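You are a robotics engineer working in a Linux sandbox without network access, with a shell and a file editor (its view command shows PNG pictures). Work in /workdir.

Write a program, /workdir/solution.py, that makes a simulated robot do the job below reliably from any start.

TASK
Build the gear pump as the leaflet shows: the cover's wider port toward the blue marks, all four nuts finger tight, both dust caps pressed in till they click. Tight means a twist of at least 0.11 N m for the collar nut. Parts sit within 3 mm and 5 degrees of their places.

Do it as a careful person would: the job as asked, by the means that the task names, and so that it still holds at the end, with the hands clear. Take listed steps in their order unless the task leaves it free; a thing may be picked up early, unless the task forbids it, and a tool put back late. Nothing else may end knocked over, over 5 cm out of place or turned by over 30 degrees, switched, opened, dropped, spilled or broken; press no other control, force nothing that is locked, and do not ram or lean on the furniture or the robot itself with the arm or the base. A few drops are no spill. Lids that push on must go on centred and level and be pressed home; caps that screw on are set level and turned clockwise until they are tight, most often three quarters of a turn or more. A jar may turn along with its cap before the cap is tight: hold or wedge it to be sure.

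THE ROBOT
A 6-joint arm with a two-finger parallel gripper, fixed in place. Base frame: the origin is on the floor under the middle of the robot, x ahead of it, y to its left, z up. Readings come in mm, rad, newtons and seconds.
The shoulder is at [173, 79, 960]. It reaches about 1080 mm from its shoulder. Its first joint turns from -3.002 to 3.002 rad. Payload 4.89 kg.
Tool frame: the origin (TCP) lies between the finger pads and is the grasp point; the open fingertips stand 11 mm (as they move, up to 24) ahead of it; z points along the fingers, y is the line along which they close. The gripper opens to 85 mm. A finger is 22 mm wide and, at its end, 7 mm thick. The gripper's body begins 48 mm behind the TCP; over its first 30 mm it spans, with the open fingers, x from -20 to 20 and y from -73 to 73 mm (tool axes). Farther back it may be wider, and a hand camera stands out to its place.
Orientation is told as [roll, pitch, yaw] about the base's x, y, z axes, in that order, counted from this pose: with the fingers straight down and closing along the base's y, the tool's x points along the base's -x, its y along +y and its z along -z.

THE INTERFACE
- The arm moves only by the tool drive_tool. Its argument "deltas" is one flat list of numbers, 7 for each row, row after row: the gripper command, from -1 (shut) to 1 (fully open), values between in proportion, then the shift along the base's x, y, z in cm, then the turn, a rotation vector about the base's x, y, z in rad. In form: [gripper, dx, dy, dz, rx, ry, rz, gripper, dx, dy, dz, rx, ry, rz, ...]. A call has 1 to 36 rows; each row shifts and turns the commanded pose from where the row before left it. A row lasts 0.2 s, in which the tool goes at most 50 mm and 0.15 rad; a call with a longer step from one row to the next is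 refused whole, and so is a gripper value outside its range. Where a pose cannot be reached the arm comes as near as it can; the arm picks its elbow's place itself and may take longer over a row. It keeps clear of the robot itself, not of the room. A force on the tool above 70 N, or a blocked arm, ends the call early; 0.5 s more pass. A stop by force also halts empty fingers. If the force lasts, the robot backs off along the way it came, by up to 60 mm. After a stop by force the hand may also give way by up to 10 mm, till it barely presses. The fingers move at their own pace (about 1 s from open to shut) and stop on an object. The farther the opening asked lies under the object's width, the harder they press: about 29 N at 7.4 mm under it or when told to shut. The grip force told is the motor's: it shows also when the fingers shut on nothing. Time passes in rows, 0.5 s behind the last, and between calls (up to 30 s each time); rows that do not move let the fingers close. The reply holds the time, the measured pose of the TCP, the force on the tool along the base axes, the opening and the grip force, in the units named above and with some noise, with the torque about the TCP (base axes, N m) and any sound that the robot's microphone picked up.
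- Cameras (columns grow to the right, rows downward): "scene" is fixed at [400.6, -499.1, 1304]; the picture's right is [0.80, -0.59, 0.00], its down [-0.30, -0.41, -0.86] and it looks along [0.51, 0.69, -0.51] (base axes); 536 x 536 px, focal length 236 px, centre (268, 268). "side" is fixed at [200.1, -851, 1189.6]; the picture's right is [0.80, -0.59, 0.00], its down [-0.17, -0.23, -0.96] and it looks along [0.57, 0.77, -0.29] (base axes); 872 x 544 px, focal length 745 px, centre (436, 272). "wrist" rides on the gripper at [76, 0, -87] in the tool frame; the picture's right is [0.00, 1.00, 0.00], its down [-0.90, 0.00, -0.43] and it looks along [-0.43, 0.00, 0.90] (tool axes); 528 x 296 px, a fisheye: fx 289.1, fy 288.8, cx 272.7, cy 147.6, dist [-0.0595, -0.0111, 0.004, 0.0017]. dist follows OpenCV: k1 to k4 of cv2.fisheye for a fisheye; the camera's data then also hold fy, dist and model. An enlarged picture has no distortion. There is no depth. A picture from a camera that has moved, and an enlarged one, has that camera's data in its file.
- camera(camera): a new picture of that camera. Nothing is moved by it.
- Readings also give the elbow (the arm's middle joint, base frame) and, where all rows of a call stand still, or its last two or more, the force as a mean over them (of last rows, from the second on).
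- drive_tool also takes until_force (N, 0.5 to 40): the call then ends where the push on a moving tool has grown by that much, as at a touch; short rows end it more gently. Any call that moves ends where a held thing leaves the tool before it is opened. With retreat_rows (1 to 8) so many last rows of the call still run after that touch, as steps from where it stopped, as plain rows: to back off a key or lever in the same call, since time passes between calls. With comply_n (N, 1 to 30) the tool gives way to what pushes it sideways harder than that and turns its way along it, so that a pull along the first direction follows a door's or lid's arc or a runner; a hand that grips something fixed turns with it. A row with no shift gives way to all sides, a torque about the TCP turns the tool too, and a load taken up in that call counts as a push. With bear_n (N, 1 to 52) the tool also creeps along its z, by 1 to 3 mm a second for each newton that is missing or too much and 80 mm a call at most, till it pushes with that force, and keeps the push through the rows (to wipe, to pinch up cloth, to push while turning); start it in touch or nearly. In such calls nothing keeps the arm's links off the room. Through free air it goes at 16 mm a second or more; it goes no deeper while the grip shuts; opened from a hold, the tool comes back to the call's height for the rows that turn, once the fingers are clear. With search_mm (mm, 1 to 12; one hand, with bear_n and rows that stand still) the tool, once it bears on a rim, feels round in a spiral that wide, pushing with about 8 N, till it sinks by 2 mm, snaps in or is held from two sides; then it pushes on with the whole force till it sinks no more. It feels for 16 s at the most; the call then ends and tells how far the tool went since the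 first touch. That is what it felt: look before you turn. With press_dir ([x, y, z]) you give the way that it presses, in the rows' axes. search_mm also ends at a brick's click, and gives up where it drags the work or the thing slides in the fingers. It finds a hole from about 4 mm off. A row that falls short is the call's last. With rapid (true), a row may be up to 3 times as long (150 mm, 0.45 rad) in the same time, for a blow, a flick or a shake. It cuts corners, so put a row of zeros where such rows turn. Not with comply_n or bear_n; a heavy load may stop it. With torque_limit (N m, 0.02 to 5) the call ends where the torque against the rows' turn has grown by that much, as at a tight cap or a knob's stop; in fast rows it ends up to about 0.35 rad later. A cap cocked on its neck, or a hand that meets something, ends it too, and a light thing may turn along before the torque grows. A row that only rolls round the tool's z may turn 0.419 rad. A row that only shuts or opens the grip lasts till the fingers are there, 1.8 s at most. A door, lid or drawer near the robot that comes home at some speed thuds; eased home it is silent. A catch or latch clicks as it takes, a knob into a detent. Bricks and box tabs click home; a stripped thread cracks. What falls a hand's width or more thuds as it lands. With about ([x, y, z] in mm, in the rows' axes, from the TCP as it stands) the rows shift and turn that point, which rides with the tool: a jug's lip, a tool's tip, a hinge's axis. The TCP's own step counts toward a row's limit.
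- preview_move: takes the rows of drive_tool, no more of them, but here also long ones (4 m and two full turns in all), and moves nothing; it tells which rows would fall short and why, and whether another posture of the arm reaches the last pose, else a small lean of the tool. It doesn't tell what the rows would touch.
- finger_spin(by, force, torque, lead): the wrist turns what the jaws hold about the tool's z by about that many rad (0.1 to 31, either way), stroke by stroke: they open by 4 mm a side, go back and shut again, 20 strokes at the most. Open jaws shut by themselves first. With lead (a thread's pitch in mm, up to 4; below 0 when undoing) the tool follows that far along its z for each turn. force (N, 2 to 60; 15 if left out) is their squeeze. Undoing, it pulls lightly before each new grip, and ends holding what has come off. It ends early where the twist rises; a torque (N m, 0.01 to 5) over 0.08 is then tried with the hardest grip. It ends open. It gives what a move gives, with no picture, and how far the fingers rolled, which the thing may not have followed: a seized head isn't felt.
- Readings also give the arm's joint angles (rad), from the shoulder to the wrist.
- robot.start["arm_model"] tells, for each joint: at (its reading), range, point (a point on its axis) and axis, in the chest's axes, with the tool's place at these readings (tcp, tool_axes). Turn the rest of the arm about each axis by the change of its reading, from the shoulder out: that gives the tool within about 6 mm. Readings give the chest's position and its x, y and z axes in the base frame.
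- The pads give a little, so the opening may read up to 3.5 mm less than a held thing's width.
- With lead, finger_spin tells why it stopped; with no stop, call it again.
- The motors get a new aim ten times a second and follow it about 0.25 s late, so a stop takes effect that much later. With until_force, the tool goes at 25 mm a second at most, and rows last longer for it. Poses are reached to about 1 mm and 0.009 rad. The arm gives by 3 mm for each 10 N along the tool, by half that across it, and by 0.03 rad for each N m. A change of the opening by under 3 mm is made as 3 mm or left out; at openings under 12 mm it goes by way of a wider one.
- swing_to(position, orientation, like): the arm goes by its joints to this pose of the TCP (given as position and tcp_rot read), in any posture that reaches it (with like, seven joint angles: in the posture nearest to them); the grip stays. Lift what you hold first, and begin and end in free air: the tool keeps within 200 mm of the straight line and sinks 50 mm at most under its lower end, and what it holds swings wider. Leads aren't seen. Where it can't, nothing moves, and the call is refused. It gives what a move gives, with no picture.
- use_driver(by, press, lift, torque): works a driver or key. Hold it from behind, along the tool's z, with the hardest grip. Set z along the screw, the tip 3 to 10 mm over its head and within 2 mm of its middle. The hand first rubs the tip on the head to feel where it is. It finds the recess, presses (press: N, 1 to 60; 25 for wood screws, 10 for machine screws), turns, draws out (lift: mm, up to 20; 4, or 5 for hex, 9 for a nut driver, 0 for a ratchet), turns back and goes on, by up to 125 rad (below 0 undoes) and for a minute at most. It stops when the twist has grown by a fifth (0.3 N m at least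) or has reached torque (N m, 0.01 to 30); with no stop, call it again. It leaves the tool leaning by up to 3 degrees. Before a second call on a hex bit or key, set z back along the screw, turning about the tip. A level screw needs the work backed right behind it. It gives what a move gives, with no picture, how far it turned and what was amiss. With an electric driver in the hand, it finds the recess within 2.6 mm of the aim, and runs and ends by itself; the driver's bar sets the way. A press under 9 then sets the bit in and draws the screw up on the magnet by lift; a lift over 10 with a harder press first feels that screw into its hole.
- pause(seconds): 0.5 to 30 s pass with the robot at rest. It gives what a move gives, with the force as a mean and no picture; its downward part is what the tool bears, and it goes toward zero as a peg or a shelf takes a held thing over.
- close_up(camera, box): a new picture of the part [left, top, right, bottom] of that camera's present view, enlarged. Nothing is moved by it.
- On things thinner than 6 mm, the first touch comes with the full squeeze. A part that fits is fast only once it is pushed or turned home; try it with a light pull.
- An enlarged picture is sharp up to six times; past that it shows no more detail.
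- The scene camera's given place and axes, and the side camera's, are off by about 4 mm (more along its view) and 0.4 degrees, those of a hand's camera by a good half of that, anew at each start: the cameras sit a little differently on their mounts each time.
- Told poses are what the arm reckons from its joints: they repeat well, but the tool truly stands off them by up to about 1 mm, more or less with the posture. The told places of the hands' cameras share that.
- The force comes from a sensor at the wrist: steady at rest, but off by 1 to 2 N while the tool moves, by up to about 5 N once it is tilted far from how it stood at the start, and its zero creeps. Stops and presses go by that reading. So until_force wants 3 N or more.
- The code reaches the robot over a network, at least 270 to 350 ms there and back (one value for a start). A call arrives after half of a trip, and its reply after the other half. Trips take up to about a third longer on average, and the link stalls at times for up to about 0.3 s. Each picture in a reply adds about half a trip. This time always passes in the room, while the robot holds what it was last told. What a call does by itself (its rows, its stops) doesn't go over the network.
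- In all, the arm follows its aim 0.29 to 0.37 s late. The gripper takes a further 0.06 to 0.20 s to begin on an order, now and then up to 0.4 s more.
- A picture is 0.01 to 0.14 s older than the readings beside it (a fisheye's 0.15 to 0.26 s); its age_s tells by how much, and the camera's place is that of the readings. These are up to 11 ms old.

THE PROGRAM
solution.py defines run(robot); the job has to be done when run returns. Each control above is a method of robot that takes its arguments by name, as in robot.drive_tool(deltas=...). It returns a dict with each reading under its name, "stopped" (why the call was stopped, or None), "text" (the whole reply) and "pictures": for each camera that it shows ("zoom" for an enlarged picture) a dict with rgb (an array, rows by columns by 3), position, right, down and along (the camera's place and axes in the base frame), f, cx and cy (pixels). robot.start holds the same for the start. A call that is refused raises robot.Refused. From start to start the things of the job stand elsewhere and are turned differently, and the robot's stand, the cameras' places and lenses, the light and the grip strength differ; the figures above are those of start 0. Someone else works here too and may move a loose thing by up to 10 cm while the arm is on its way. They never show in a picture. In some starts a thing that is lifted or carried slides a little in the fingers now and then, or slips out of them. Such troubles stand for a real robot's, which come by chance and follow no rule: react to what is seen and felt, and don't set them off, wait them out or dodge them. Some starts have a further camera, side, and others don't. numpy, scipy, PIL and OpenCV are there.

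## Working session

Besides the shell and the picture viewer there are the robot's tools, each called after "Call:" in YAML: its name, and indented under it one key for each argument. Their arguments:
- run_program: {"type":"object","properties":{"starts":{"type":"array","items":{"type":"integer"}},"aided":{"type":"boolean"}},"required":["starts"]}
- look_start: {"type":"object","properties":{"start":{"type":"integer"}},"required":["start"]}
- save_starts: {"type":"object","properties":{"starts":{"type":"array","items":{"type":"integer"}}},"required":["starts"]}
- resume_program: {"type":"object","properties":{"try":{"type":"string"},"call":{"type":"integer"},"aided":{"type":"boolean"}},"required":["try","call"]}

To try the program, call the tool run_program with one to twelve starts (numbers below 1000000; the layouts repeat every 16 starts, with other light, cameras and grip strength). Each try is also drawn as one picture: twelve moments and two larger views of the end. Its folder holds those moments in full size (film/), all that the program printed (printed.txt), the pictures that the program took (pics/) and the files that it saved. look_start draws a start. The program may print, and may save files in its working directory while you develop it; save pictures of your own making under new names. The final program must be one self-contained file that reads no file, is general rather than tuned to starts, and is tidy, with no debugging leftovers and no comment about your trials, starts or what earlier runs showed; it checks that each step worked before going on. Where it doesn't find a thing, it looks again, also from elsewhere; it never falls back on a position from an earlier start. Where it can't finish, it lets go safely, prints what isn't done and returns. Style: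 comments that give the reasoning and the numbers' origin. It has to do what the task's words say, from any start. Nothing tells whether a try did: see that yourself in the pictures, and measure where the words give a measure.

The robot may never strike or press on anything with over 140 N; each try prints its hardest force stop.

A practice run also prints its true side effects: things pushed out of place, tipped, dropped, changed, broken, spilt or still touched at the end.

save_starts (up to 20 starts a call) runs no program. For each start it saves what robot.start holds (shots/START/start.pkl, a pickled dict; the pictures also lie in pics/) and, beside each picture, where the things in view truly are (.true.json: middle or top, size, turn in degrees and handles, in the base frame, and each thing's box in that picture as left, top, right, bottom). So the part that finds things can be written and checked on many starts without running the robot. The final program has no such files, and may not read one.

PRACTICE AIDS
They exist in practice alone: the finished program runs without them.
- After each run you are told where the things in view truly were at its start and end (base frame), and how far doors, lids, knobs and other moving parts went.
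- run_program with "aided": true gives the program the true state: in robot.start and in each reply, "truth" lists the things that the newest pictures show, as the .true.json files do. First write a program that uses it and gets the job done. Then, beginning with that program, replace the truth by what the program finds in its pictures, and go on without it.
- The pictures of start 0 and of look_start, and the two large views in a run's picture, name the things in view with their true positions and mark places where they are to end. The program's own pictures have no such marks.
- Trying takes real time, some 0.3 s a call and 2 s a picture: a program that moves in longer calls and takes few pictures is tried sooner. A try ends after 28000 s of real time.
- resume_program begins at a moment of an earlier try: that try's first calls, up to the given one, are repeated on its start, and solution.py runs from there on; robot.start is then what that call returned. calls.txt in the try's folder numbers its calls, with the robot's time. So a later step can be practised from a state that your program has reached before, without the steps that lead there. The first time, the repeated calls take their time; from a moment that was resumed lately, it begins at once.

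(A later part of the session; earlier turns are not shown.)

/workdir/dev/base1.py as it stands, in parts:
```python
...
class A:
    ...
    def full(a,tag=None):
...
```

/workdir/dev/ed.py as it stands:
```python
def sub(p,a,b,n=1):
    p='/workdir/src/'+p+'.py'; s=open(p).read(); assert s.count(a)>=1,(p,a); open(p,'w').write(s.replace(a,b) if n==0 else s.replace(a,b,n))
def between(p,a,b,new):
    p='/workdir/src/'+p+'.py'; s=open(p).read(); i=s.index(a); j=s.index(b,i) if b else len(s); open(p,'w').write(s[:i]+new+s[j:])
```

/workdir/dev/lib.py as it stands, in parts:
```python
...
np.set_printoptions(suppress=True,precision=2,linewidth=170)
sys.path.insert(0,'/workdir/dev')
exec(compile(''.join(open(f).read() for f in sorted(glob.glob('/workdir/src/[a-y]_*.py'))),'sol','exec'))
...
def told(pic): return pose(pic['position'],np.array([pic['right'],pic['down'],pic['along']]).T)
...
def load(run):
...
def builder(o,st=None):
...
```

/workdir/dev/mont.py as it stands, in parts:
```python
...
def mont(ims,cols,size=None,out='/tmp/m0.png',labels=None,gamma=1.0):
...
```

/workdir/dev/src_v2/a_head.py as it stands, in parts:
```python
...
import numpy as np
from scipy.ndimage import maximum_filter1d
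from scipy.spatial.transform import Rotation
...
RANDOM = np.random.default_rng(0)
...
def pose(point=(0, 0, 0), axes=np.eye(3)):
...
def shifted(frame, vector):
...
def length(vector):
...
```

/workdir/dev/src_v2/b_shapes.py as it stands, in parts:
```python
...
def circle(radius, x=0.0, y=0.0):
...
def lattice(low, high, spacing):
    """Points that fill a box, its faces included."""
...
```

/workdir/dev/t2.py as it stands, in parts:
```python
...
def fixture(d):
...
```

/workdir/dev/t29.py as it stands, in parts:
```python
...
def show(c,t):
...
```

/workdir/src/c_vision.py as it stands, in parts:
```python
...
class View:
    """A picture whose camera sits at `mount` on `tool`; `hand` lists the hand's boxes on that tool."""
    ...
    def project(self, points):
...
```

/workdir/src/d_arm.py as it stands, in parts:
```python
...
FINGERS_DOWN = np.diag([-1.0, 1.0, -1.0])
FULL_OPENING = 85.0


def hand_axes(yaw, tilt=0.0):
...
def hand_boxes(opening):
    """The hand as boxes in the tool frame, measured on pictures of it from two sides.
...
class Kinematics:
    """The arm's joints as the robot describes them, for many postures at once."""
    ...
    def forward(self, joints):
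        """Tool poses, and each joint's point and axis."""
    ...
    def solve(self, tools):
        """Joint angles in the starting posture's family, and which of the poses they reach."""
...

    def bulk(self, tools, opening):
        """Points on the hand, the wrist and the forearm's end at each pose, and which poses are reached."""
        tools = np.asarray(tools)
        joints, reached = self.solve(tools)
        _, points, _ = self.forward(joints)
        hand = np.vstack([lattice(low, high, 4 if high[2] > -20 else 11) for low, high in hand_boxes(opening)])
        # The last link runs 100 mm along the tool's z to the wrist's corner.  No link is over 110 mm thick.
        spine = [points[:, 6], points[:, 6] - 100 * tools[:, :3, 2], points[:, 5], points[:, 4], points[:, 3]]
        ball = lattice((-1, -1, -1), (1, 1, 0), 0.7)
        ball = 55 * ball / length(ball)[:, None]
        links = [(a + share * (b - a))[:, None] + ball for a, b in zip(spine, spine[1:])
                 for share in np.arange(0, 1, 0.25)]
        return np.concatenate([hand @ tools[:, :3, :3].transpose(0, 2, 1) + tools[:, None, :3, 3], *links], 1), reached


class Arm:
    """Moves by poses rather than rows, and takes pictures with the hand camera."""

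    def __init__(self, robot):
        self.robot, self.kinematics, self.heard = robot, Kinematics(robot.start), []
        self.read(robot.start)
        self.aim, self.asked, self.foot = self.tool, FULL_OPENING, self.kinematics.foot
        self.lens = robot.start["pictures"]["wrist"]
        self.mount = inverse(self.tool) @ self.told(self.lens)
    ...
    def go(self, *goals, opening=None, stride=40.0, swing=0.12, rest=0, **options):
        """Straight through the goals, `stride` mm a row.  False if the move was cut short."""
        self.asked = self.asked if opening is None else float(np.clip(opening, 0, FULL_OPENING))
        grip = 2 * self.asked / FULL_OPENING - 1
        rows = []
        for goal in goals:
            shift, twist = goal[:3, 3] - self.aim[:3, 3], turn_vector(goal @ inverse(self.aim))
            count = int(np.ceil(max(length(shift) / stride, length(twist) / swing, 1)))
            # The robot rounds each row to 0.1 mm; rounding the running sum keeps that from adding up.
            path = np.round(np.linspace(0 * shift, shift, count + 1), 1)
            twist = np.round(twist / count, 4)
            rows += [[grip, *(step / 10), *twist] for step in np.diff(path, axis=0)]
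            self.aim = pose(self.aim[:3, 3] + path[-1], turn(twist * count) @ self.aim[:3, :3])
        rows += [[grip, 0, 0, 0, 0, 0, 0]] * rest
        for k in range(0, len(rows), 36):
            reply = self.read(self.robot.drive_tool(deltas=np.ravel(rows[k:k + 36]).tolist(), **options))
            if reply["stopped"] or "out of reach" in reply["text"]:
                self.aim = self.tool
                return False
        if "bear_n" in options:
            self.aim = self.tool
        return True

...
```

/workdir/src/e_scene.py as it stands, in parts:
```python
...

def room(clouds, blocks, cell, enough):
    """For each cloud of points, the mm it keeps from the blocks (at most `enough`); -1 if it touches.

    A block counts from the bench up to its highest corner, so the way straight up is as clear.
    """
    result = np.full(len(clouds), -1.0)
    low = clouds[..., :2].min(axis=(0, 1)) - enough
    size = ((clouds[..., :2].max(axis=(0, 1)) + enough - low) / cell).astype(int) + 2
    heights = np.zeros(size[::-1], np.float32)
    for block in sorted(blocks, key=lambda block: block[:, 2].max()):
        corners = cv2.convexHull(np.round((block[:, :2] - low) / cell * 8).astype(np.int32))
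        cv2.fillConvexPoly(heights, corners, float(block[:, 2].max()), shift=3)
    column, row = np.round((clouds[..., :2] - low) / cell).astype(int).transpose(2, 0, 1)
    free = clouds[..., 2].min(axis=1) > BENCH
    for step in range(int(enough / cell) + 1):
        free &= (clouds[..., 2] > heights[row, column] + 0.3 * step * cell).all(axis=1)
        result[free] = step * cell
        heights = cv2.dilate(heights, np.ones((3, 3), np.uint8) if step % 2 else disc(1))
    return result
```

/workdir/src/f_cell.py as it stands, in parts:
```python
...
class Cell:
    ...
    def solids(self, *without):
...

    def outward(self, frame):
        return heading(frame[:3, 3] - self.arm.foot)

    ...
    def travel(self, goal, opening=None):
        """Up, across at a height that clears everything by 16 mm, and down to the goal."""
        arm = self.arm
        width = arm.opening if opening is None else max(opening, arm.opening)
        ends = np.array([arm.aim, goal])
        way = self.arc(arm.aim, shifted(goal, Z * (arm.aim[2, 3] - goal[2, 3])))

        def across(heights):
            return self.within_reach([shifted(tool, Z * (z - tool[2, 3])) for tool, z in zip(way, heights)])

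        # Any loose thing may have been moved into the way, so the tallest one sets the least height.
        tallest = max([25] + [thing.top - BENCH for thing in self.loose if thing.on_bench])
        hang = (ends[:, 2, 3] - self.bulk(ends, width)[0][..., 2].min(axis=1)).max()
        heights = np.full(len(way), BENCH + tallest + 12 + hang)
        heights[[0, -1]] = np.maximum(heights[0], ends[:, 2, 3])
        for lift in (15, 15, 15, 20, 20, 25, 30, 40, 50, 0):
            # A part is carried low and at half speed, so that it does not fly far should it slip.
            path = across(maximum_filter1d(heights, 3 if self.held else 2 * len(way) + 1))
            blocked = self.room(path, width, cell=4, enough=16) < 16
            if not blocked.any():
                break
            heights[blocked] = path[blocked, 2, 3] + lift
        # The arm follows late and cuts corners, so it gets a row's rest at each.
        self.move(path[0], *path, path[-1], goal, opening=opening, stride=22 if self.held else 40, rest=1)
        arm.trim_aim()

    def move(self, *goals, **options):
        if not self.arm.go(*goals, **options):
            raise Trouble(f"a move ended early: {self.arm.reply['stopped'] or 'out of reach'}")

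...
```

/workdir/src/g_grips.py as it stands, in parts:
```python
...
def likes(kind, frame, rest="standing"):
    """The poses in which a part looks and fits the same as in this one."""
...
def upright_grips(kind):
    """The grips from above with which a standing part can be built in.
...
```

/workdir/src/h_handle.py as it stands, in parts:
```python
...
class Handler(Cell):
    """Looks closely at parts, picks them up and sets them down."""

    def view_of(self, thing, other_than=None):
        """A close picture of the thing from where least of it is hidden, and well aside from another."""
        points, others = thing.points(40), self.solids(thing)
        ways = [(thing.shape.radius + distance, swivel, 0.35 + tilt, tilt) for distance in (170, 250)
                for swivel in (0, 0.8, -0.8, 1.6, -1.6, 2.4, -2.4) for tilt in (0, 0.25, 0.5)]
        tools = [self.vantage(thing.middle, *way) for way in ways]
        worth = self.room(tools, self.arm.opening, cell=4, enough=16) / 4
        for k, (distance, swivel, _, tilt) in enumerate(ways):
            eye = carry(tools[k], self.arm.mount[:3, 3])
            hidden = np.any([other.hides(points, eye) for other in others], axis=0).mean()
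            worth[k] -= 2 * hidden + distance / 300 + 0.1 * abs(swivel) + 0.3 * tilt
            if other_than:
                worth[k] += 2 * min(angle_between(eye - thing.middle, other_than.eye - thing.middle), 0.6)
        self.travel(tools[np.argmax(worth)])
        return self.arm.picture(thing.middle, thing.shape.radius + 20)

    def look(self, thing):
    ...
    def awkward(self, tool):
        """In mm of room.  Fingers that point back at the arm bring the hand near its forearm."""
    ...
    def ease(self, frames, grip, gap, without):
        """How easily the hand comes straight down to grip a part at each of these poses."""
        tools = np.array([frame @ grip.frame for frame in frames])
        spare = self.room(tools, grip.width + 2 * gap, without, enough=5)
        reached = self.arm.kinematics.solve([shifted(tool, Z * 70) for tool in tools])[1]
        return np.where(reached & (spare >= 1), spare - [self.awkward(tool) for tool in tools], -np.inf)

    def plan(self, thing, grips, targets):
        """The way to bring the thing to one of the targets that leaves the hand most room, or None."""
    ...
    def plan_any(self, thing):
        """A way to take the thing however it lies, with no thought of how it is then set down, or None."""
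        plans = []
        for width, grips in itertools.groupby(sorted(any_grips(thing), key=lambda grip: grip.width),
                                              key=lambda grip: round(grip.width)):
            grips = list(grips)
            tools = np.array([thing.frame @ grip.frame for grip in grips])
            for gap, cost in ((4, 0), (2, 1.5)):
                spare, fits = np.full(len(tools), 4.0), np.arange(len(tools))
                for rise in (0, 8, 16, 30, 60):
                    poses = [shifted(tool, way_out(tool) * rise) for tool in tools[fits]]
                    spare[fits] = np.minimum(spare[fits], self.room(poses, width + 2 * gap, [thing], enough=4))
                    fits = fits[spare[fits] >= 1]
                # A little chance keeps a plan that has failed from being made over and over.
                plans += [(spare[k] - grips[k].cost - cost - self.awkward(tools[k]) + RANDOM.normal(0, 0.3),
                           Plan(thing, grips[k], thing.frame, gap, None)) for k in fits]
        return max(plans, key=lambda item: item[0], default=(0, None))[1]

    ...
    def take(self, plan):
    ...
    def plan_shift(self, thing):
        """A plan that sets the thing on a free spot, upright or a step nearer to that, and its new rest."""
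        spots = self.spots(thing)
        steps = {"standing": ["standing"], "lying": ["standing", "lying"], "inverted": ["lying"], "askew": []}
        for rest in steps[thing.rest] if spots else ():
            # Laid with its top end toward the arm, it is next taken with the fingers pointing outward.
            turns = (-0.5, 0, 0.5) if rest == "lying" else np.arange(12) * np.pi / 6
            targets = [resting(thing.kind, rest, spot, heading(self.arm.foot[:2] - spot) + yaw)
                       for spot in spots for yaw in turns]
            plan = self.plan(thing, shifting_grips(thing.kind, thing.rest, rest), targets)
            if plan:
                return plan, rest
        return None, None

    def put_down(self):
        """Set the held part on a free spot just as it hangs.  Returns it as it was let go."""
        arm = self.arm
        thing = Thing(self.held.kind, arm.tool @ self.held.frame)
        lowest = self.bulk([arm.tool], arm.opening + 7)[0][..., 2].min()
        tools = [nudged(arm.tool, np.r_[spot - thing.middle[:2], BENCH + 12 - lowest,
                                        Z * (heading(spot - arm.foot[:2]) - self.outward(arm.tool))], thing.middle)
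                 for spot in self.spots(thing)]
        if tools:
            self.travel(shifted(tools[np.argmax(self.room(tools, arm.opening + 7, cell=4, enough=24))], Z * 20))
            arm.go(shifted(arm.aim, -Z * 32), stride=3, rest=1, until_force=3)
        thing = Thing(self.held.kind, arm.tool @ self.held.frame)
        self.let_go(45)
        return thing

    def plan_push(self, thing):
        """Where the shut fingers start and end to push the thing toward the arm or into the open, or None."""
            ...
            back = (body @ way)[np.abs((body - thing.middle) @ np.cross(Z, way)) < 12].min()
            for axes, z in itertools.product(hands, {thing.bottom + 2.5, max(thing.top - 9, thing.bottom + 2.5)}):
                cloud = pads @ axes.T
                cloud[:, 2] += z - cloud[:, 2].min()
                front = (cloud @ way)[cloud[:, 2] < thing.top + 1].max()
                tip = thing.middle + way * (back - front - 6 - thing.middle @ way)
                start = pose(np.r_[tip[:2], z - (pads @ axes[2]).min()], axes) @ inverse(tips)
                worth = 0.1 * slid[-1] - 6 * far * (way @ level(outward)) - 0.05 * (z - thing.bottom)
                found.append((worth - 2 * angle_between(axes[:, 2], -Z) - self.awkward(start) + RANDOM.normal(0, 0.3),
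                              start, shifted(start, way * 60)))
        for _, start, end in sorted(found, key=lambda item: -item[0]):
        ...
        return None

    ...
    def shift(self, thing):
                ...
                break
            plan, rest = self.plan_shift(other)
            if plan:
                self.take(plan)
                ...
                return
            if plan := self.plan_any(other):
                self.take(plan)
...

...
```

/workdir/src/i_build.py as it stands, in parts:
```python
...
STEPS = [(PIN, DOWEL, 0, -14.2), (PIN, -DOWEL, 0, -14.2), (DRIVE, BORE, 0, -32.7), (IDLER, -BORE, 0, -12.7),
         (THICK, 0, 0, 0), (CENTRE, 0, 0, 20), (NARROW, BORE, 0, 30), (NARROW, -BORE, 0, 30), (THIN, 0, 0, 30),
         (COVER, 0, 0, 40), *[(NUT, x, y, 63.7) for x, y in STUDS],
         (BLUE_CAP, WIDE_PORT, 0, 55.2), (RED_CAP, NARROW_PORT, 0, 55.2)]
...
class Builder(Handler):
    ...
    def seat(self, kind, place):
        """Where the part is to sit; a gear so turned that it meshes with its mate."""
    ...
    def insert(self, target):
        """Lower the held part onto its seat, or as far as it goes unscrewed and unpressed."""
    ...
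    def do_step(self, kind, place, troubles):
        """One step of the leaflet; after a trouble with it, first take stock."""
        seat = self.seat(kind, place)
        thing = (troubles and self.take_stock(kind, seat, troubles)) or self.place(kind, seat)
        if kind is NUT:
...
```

```bash
cd /workdir && cat > dev/t30.py <<'E'
from lib import *
for run,p,z in (('021_start70',(978.1,366.6,795.),(0.14,0.77,-0.62)),('021_start78',(1016.8,275.1,790.5),(0.16,0.77,-0.62))):
    o=load(run); c=builder(o); K=c.arm.kinematics
    f=[f for f in o['fits'] if f['who']=='reach_round' and f['kind']=='cover'][0]; T=o['views'][f['view']]['tool'].copy(); T[:3,3]=p
    j,ok=K.solve([T]); _,P,A=K.forward(j); print(run,ok,j[0],'\n',P[0].round(),'fixture',c.fixture.frame[:3,3].round())
    sp=[P[0,6],P[0,6]-100*T[:3,2],P[0,5],P[0,4],P[0,3]]
    pts=np.vstack([b for t in c.solids() for b in t.blocks])
    for a,b in zip(sp,sp[1:]):
        L=np.linspace(a,b,60); d=length(L[:,None]-pts[None]); i,k=np.unravel_index(d.argmin(),d.shape); print('  ',a.round(),b.round(),'dmin %.0f'%d.min(),'at',i/59,pts[k].round())
o=load('021_start78'); st=o['start']; K=Kinematics(st); ims=[]
for cam in ('scene','side'):
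    if cam in st['pictures']:
        v=View(st['pictures'][cam],told(st['pictures'][cam])); im=np.ascontiguousarray(v.rgb.copy())
        cl,_=K.bulk([K.tool],85)
        for u in v.project(cl[0][-1000:]): cv2.circle(im,tuple(u.astype(int)),1,(255,0,255),-1)
        ims.append(im)
mont(ims,2)
E
python3 dev/t30.py; ls runs/021_start78/film; grep -o "the [a-z ]* leant[^']*'" -h runs/0*/trace.txt | sed 's/up to.*//' | sort | uniq -c
```

```text
021_start70 [ True] [ 0.05  1.41  0.    0.43  2.13  0.71 -1.21] 
 [[  60.    0.  960.]
 [  53.  138.  960.]
 [  53.  138.  960.]
 [ 479.   29. 1026.]
 [ 855.   49.  919.]
 [ 849.  176.  919.]
 [ 958.  257.  884.]] fixture [880.  50. 787.]
   [958. 257. 884.] [945. 181. 946.] dmin 133 at 1.0 [902.  87. 863.]
   [945. 181. 946.] [849. 176. 919.] dmin 105 at 1.0 [860.  87. 863.]
   [849. 176. 919.] [855.  49. 919.] dmin 56 at 0.7288135593220338 [856.  84. 863.]
   [855.  49. 919.] [ 479.   29. 1026.] dmin 64 at 0.0 [859.  19. 863.]
021_start78 [ True] [-0.05  1.54  0.    0.17  1.91  0.68  1.83] 
 [[ 60.  -0. 960.]
 [ 67. 138. 960.]
 [ 67. 138. 960.]
 [485. -14. 973.]
 [873. -33. 920.]
 [879.  94. 920.]
 [993. 166. 878.]] fixture [830.   0. 787.]
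   [993. 166. 878.] [977.  89. 940.] dmin 155 at 1.0 [853.  36. 863.]
   [977.  89. 940.] [879.  94. 920.] dmin 84 at 1.0 [852.  38. 863.]
   [879.  94. 920.] [873. -33. 920.] dmin 60 at 1.0 [854. -34. 863.]
   [873. -33. 920.] [485. -14. 973.] dmin 59 at 0.03389830508474576 [854. -33. 863.]
00_0s.png
01_42s.png
02_130s.png
03_184s.png
04_264s.png
05_409s.png
06_650s.png
07_923s.png
08_1292s.png
09_1542s.png
10_1818s.png
11_2084s.png
     94 the forearm leant on something, 
```

View /workdir/runs/021_start78/film.png

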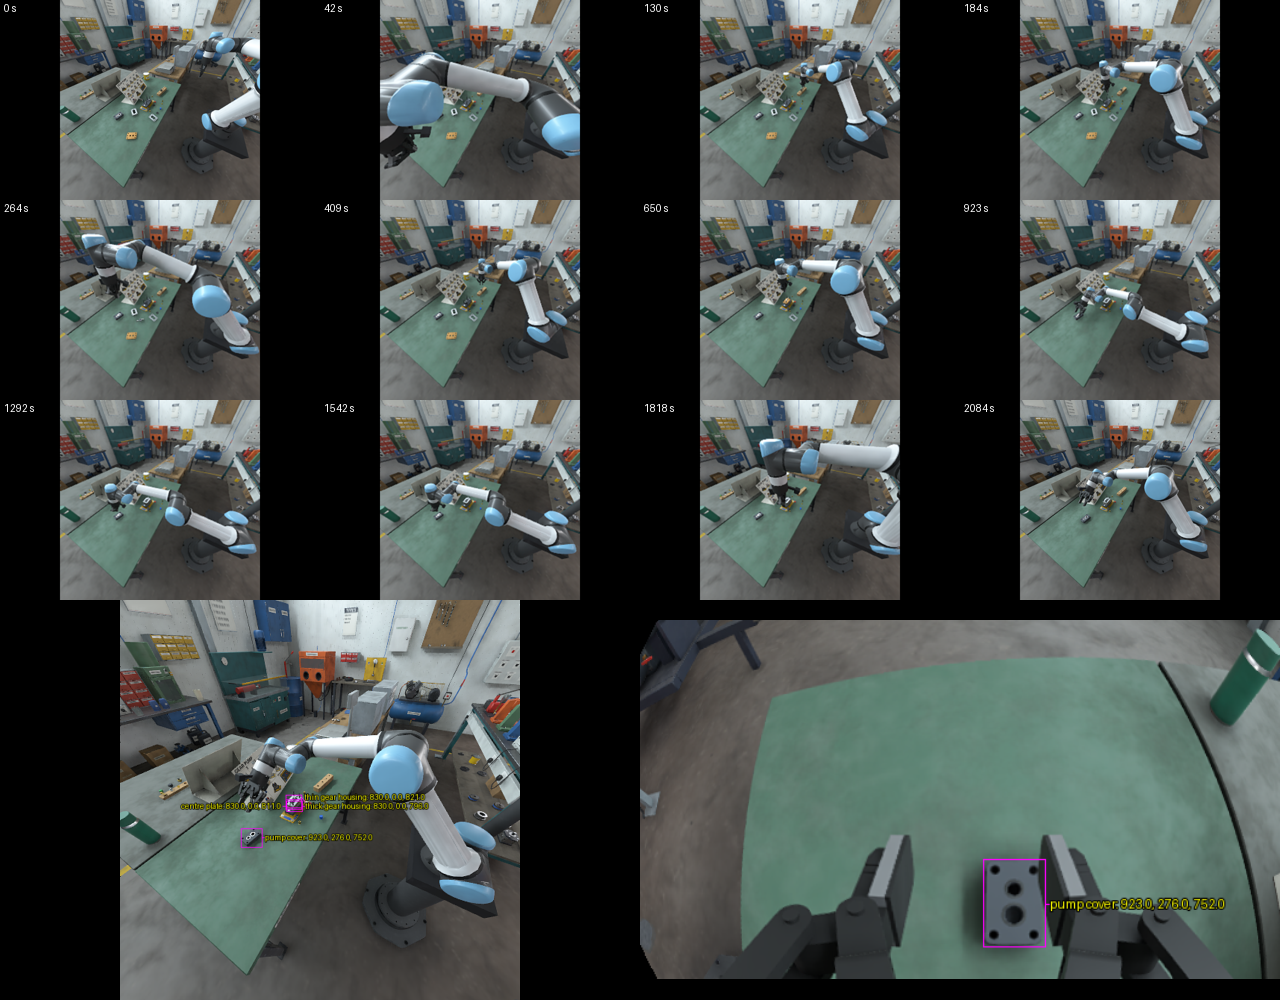

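```bash
cd /workdir && cat > /tmp/e6.py <<'E'
import sys; sys.path.insert(0,'/workdir/dev')
from ed import *
between('d_arm','    def bulk(self, tools, opening):','class Arm:','''    def spines(self, tools):
        """Points along the axes of the forearm and the wrist's links at each pose, and which poses are reached."""
        joints, reached = self.solve(tools)
        points = self.forward(joints)[1]
        # The last link runs 100 mm along the tool's z to the wrist's corner.
        bends = [points[:, 6], points[:, 6] - 100 * tools[:, :3, 2], points[:, 5], points[:, 4], points[:, 3]]
        return np.hstack([np.linspace(a, b, 20, axis=1) for a, b in zip(bends, bends[1:])]), reached


''')
sub('d_arm','FULL_OPENING = 85.0\n','FULL_OPENING = 85.0\nLINK_RADIUS = 62.0  # of the forearm and the wrist, with the 6 mm that the arm\'s model may be off\n')
sub('d_arm','''            if reply["stopped"] or "out of reach" in reply["text"]:
''','''            if reply["stopped"] or "out of reach" in reply["text"] or "leant on" in reply["text"]:
''')
sub('a_head','from scipy.ndimage import maximum_filter1d','from scipy.ndimage import grey_dilation, maximum_filter1d')
between('e_scene','def room(clouds','    column, row =','''def room(clouds, blocks, cell, enough, radius=0.0):
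    """For each cloud of points or balls, the mm it keeps from the blocks (at most `enough`); -1 if it touches.

    A block counts from the bench up to its highest corner, so the way straight up is as clear.
    """
    result = np.full(len(clouds), -1.0)
    low = clouds[..., :2].min(axis=(0, 1)) - enough - radius
    size = ((clouds[..., :2].max(axis=(0, 1)) + enough + radius - low) / cell).astype(int) + 2
    heights = np.zeros(size[::-1], np.float32)
    for block in sorted(blocks, key=lambda block: block[:, 2].max()):
        corners = cv2.convexHull(np.round((block[:, :2] - low) / cell * 8).astype(np.int32))
        cv2.fillConvexPoly(heights, corners, float(block[:, 2].max()), shift=3)
    if radius:
        ticks = np.arange(-(radius // cell), radius // cell + 1) * cell
        rise = radius ** 2 - ticks ** 2 - ticks[:, None] ** 2
        heights = grey_dilation(heights, footprint=rise >= 0, structure=np.sqrt(np.abs(rise)))
''')
between('f_cell','    def bulk(self, tools, opening):','    def outward(','''    def bulk(self, tools, opening):
        """Points on the hand and on the held part at each pose."""
        points = [lattice(low, high, 4 if high[2] > -20 else 7) for low, high in hand_boxes(opening)]
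        points = np.vstack(points + ([self.held.points(400)] if self.held else []))
        return points @ tools[:, :3, :3].transpose(0, 2, 1) + tools[:, None, :3, 3]

    def room(self, tools, opening, without=(), cell=1.0, enough=8):
        """The room that the arm and its load keep at each pose; -1 if they touch, -2 if out of reach."""
        tools, result = np.asarray(tools), np.full(len(tools), -2.0)
        spines, reached = self.arm.kinematics.spines(tools) if len(tools) else (None, result > 0)
        if reached.any():
            blocks = self.clutter + [block for thing in self.solids(*without) for block in thing.blocks]
            result[reached] = np.minimum(room(self.bulk(tools[reached], opening), blocks, cell, enough),
                                         room(spines[reached], blocks, 6, enough + 5, LINK_RADIUS))
        return result

''')
sub('f_cell','self.bulk(ends, width)[0][..., 2]','self.bulk(ends, width)[..., 2]')
sub('h_handle','self.bulk([arm.tool], arm.opening + 7)[0][..., 2].min()','self.bulk(arm.tool[None], arm.opening + 7)[..., 2].min()')
sub('f_cell','''self.arm.reply['stopped'] or 'out of reach'}''','''self.arm.reply['stopped'] or 'the arm did not get there'}''')
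# chance after setbacks
sub('h_handle','''    """Looks closely at parts, picks them up and sets them down."""
''','''    """Looks closely at parts, picks them up and sets them down."""
    setbacks = 0  # in the present step

    def whim(self):
        """In mm of room.  Some chance keeps a plan that has failed from being made over and over."""
        return RANDOM.normal(0, 0.3 * min(self.setbacks, 4))

    def sticks(self):
        """Whether to stay with the simplest means, as it does unless there have been several setbacks."""
        return self.setbacks < 4 or RANDOM.random() < 0.6
''')
sub('h_handle','''                # A little chance keeps a plan that has failed from being made over and over.
''','')
sub('h_handle','RANDOM.normal(0, 0.3),\n                           Plan','self.whim(),\n                           Plan')
sub('h_handle','- self.awkward(start) + RANDOM.normal(0, 0.3),','- self.awkward(start) + self.whim(),')
sub('h_handle','''spare - [self.awkward(tool) for tool in tools], -np.inf)''','''spare - [self.awkward(tool) + self.whim() for tool in tools], -np.inf)''')
sub('h_handle','''            plan, rest = self.plan_shift(other)
            if plan:''','''            plan, rest = self.plan_shift(other)
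            if plan and self.sticks():''')
sub('h_handle','''            if plan := self.plan_any(other):''','''            if self.sticks() and (plan := self.plan_any(other)):''')
sub('i_build','''            if plan:
                self.take(plan)
                self.insert''','''            if plan and self.sticks():
                self.take(plan)
                self.insert''')
sub('i_build','''        seat = self.seat(kind, place)
        thing = (troubles''','''        seat, self.setbacks = self.seat(kind, place), len(troubles)
        thing = (troubles''')
E
python3 /tmp/e6.py; cat > dev/t31.py <<'E'
from t29 import *
for run,k in (('021_start70',9),('021_start78',9),('021_start74',9),('021_start64',8)):
    o=load(run); c=builder(o,o['states'][k]); kind=STEPS[k][0]
    t=[t for t in c.loose if t.kind is kind][0]
    for step in range(4):
        t0=time.time(); p=c.plan(t,upright_grips(kind),likes(kind,c.seat(kind,STEPS[k][1:]))); print(run[-2:],'direct',bool(p),'%.1fs'%(time.time()-t0))
        if p: break
        show(c,t); w=c.plan_push(t)
        if not w: break
        t.frame=shifted(t.frame,(w[1]-w[0])[:3,3]*0.9)
E
python3 dev/t31.py; for r in 021_start78 021_start64; do grep -B3 'TROUBLE' runs/$r/trace.txt | grep -v '^--' | cut -c1-150 | head -12; done
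```

```text
70 direct False 0.8s
cover standing [988. 416. 752.] r 1017 shift None 2.2s
   any None 0.5s
   push (array([62.87, -6.43, -1.85]), array([ 0.62,  0.28, -0.73]), array([-59.69,   6.11,   0.  ])) 1.8s
70 direct False 0.9s
cover standing [934. 422. 752.] r 971 shift ('standing', array([-0.56,  0.  , -0.83]), np.float64(1.471580932179003)) 1.3s
   any (np.float64(57.8), 4, array([ 0.11,  0.55, -0.83]), array([ 0.6 ,  3.12, -4.48]), np.float64(1.5)) 1.5s
   push (array([63.5 , 30.63, -3.6 ]), array([ 0.47,  0.23, -0.85]), array([-54.04, -26.07,   0.  ])) 0.5s
70 direct True 0.3s
78 direct False 0.9s
cover standing [1016.  288.  752.] r 999 shift None 1.5s
   any None 0.7s
   push (array([57.75, 17.41, 10.35]), array([ 0.65,  0.2 , -0.73]), array([-57.45, -17.32,   0.  ])) 1.5s
78 direct False 0.8s
cover standing [964. 273. 752.] r 945 shift ('standing', array([-0.3 ,  0.  , -0.96]), np.float64(0.7227130738814301)) 0.5s
   any (np.float64(57.8), 4, array([ 0.06,  0.29, -0.96]), array([ 0.36,  1.71, -7.03]), np.float64(0.8)) 1.5s
   push (array([63.09, 19.02, -3.6 ]), array([ 0.5 ,  0.15, -0.85]), array([-57.45, -17.32,   0.  ])) 0.4s
78 direct True 0.1s
74 direct False 0.9s
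cover standing [956. 432. 752.] r 994 shift ('standing', array([ 0.56,  0.  , -0.83]), np.float64(1.4728193168880261)) 1.2s
   any (np.float64(57.8), 4, array([ 0.21,  0.21, -0.96]), array([-4.88, -4.86, -4.47]), np.float64(1.1)) 1.2s
   push (array([62.83, 30.31, 10.35]), array([ 0.61,  0.3 , -0.73]), array([-54.04, -26.07,   0.  ])) 1.6s
74 direct True 0.6s
64 direct False 0.5s
thin housing standing [967. 205. 745.] r 930 shift None 2.4s
   any None 0.5s
   push (array([47.52, 10.74,  0.75]), array([ 0.29,  0.07, -0.96]), array([-58.52, -13.23,   0.  ])) 0.2s
64 direct True 0.1s
 fit12 check_held drive gear s 0.36 d(tool) [-0.01 -0.03 -0.09] r [0 8 0]
 fit13 check_held drive gear s 0.40 d(tool) [-0.01  0.04  0.49] r [ 0  8 -1]
 fit14 check_held drive gear s 0.30 d(tool) [0.18 0.02 1.2 ] r [  0 -16   0]
TROUBLE the drive gear has shifted in the fingers
  #158 t462 drive_ 8 {'until_force': 4} p [897.9 169.6 764.6] d [0.  0.3 0.3] r [1 4 2] F [-0.2 -0.6  0.9] T [ 0.1  -0.03  0.03] w 68.0 0.0  
  #159 t464 drive_ 3  p [897.9 169.5 764.7] d [0.  0.2 0.4] r [-1  3  1] F [-0.7 -0.3  1.1] T [ 0.02 -0.08  0.02] w 58.0 23.2  
  #160 t466 drive_ 6 {'until_force': 15} p [898.  169.7 808.8] d [ 0.1  0.4 -0.5] r [0 3 2] F [-0.3 -0.4 -0.5] T [ 0.04 -0.02  0.01] w 49.6 0.2 stoppe
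TROUBLE the thick housing did not come up: stopped in row 6: the held thing left the tool; the commanded pose is now the measured one
  #232 t670 drive_ 3  p [656.8  54.5 766.2] d [ 0.7 -0.2 -0.1] r [ 2 -3  2] F [-0.5 -0.1  0.6] T [ 0.   -0.06  0.04] w 28.8 22.2  
  #233 t673 drive_ 6 {'until_force': 15} p [656.1  54.5 811.3] d [-0.  -0.2 -0. ] r [ 2 -3  2] F [-0.6 -0.2  0. ] T [ 0.01 -0.09  0.02] w 28.8 22.1  
  #234 t675 drive_ 24  p [719.2  41.5 803.6] d [-111.7   32.9  -98.8] r [   -4     5 -1023] F [-0.5 -0.1  0.9] T [-0.02 -0.07  0.02] w 20.0 0.2 stoppe
TROUBLE a move ended early: stopped in row 8: the held thing left the tool; the commanded pose is now the measured one
  #63 t177 drive_ 3  p [ 871.8 -414.3  816.4] d [-0.1 -0.3  0.4] r [ 0 -1  0] F [ 0.  -0.3  0.7] T [0.07 0.02 0.  ] w 7.9 33.6  
  #64 t180 drive_ 6 {'until_force': 15} p [ 871.8 -413.8  861.5] d [-0.1  0.2  0.5] r [ 0 -1  0] F [ 0.7 -0.6 -0.5] T [ 0.07  0.1  -0.01] w 7.9 33.7  
  #65 t185 drive_ 27  p [ 836.7 -110.   945.3] d [  7.7 -23.6  -0.5] r [ -5  -4 -47] F [ 0.1 -0.5  0.2] T [ 0.09  0.   -0.01] w 0.0 27.4 stopped in ro
TROUBLE a move ended early: stopped in row 23: the held thing left the tool; the commanded pose is now the measured one
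  #274 t789 drive_ 3  p [635.1 134.2 765.7] d [-0.  -0.2  0.6] r [-3  4  3] F [0.1 0.3 2. ] T [-0.01  0.21 -0.03] w 58.1 33.3  
  #275 t792 drive_ 6 {'until_force': 15} p [634.6 134.3 810. ] d [-0.5 -0.1 -0.1] r [-1  4  3] F [ 0.7  0.  -2.3] T [ 0.    0.09 -0.02] w 58.1 33.3  
  #276 t796 drive_ 36  p [732.8  62.  802.2] d [-97.5 112.3 -97.9] r [   -5    -2 -1578] F [0.7 0.2 1. ] T [-0.02  0.09 -0.02] w 49.5 0.1 stopped in r
TROUBLE a move ended early: stopped in row 16: the held thing left the tool; the commanded pose is now the measured one
```

```bash
cd /workdir && ls && wc -l src/*.py && cat dev/build.sh && ls runs | tail -20
```

```text
__pycache__
dev
pics
runs
shots
solution.py
src
start0
    65 src/a_head.py
   289 src/b_shapes.py
   246 src/c_vision.py
   168 src/d_arm.py
   328 src/e_scene.py
   225 src/f_cell.py
   105 src/g_grips.py
   296 src/h_handle.py
   192 src/i_build.py
    11 src/z_run.py
  1925 total
#!/bin/bash
# build.sh [extra files]: solution.py from src plus development extras
cd /workdir; cat src/[a-y]_*.py "$@" > solution.py; python3 -m py_compile solution.py && echo built $(wc -l < solution.py) lines
014_start1
015_start11
015_start15
015_start3
015_start8
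016_start8
017_start8
018_start8
019_start32
019_start34
019_start36
019_start38
020_start48
020_start51
020_start54
020_start56
021_start64
021_start70
021_start74
021_start78
```

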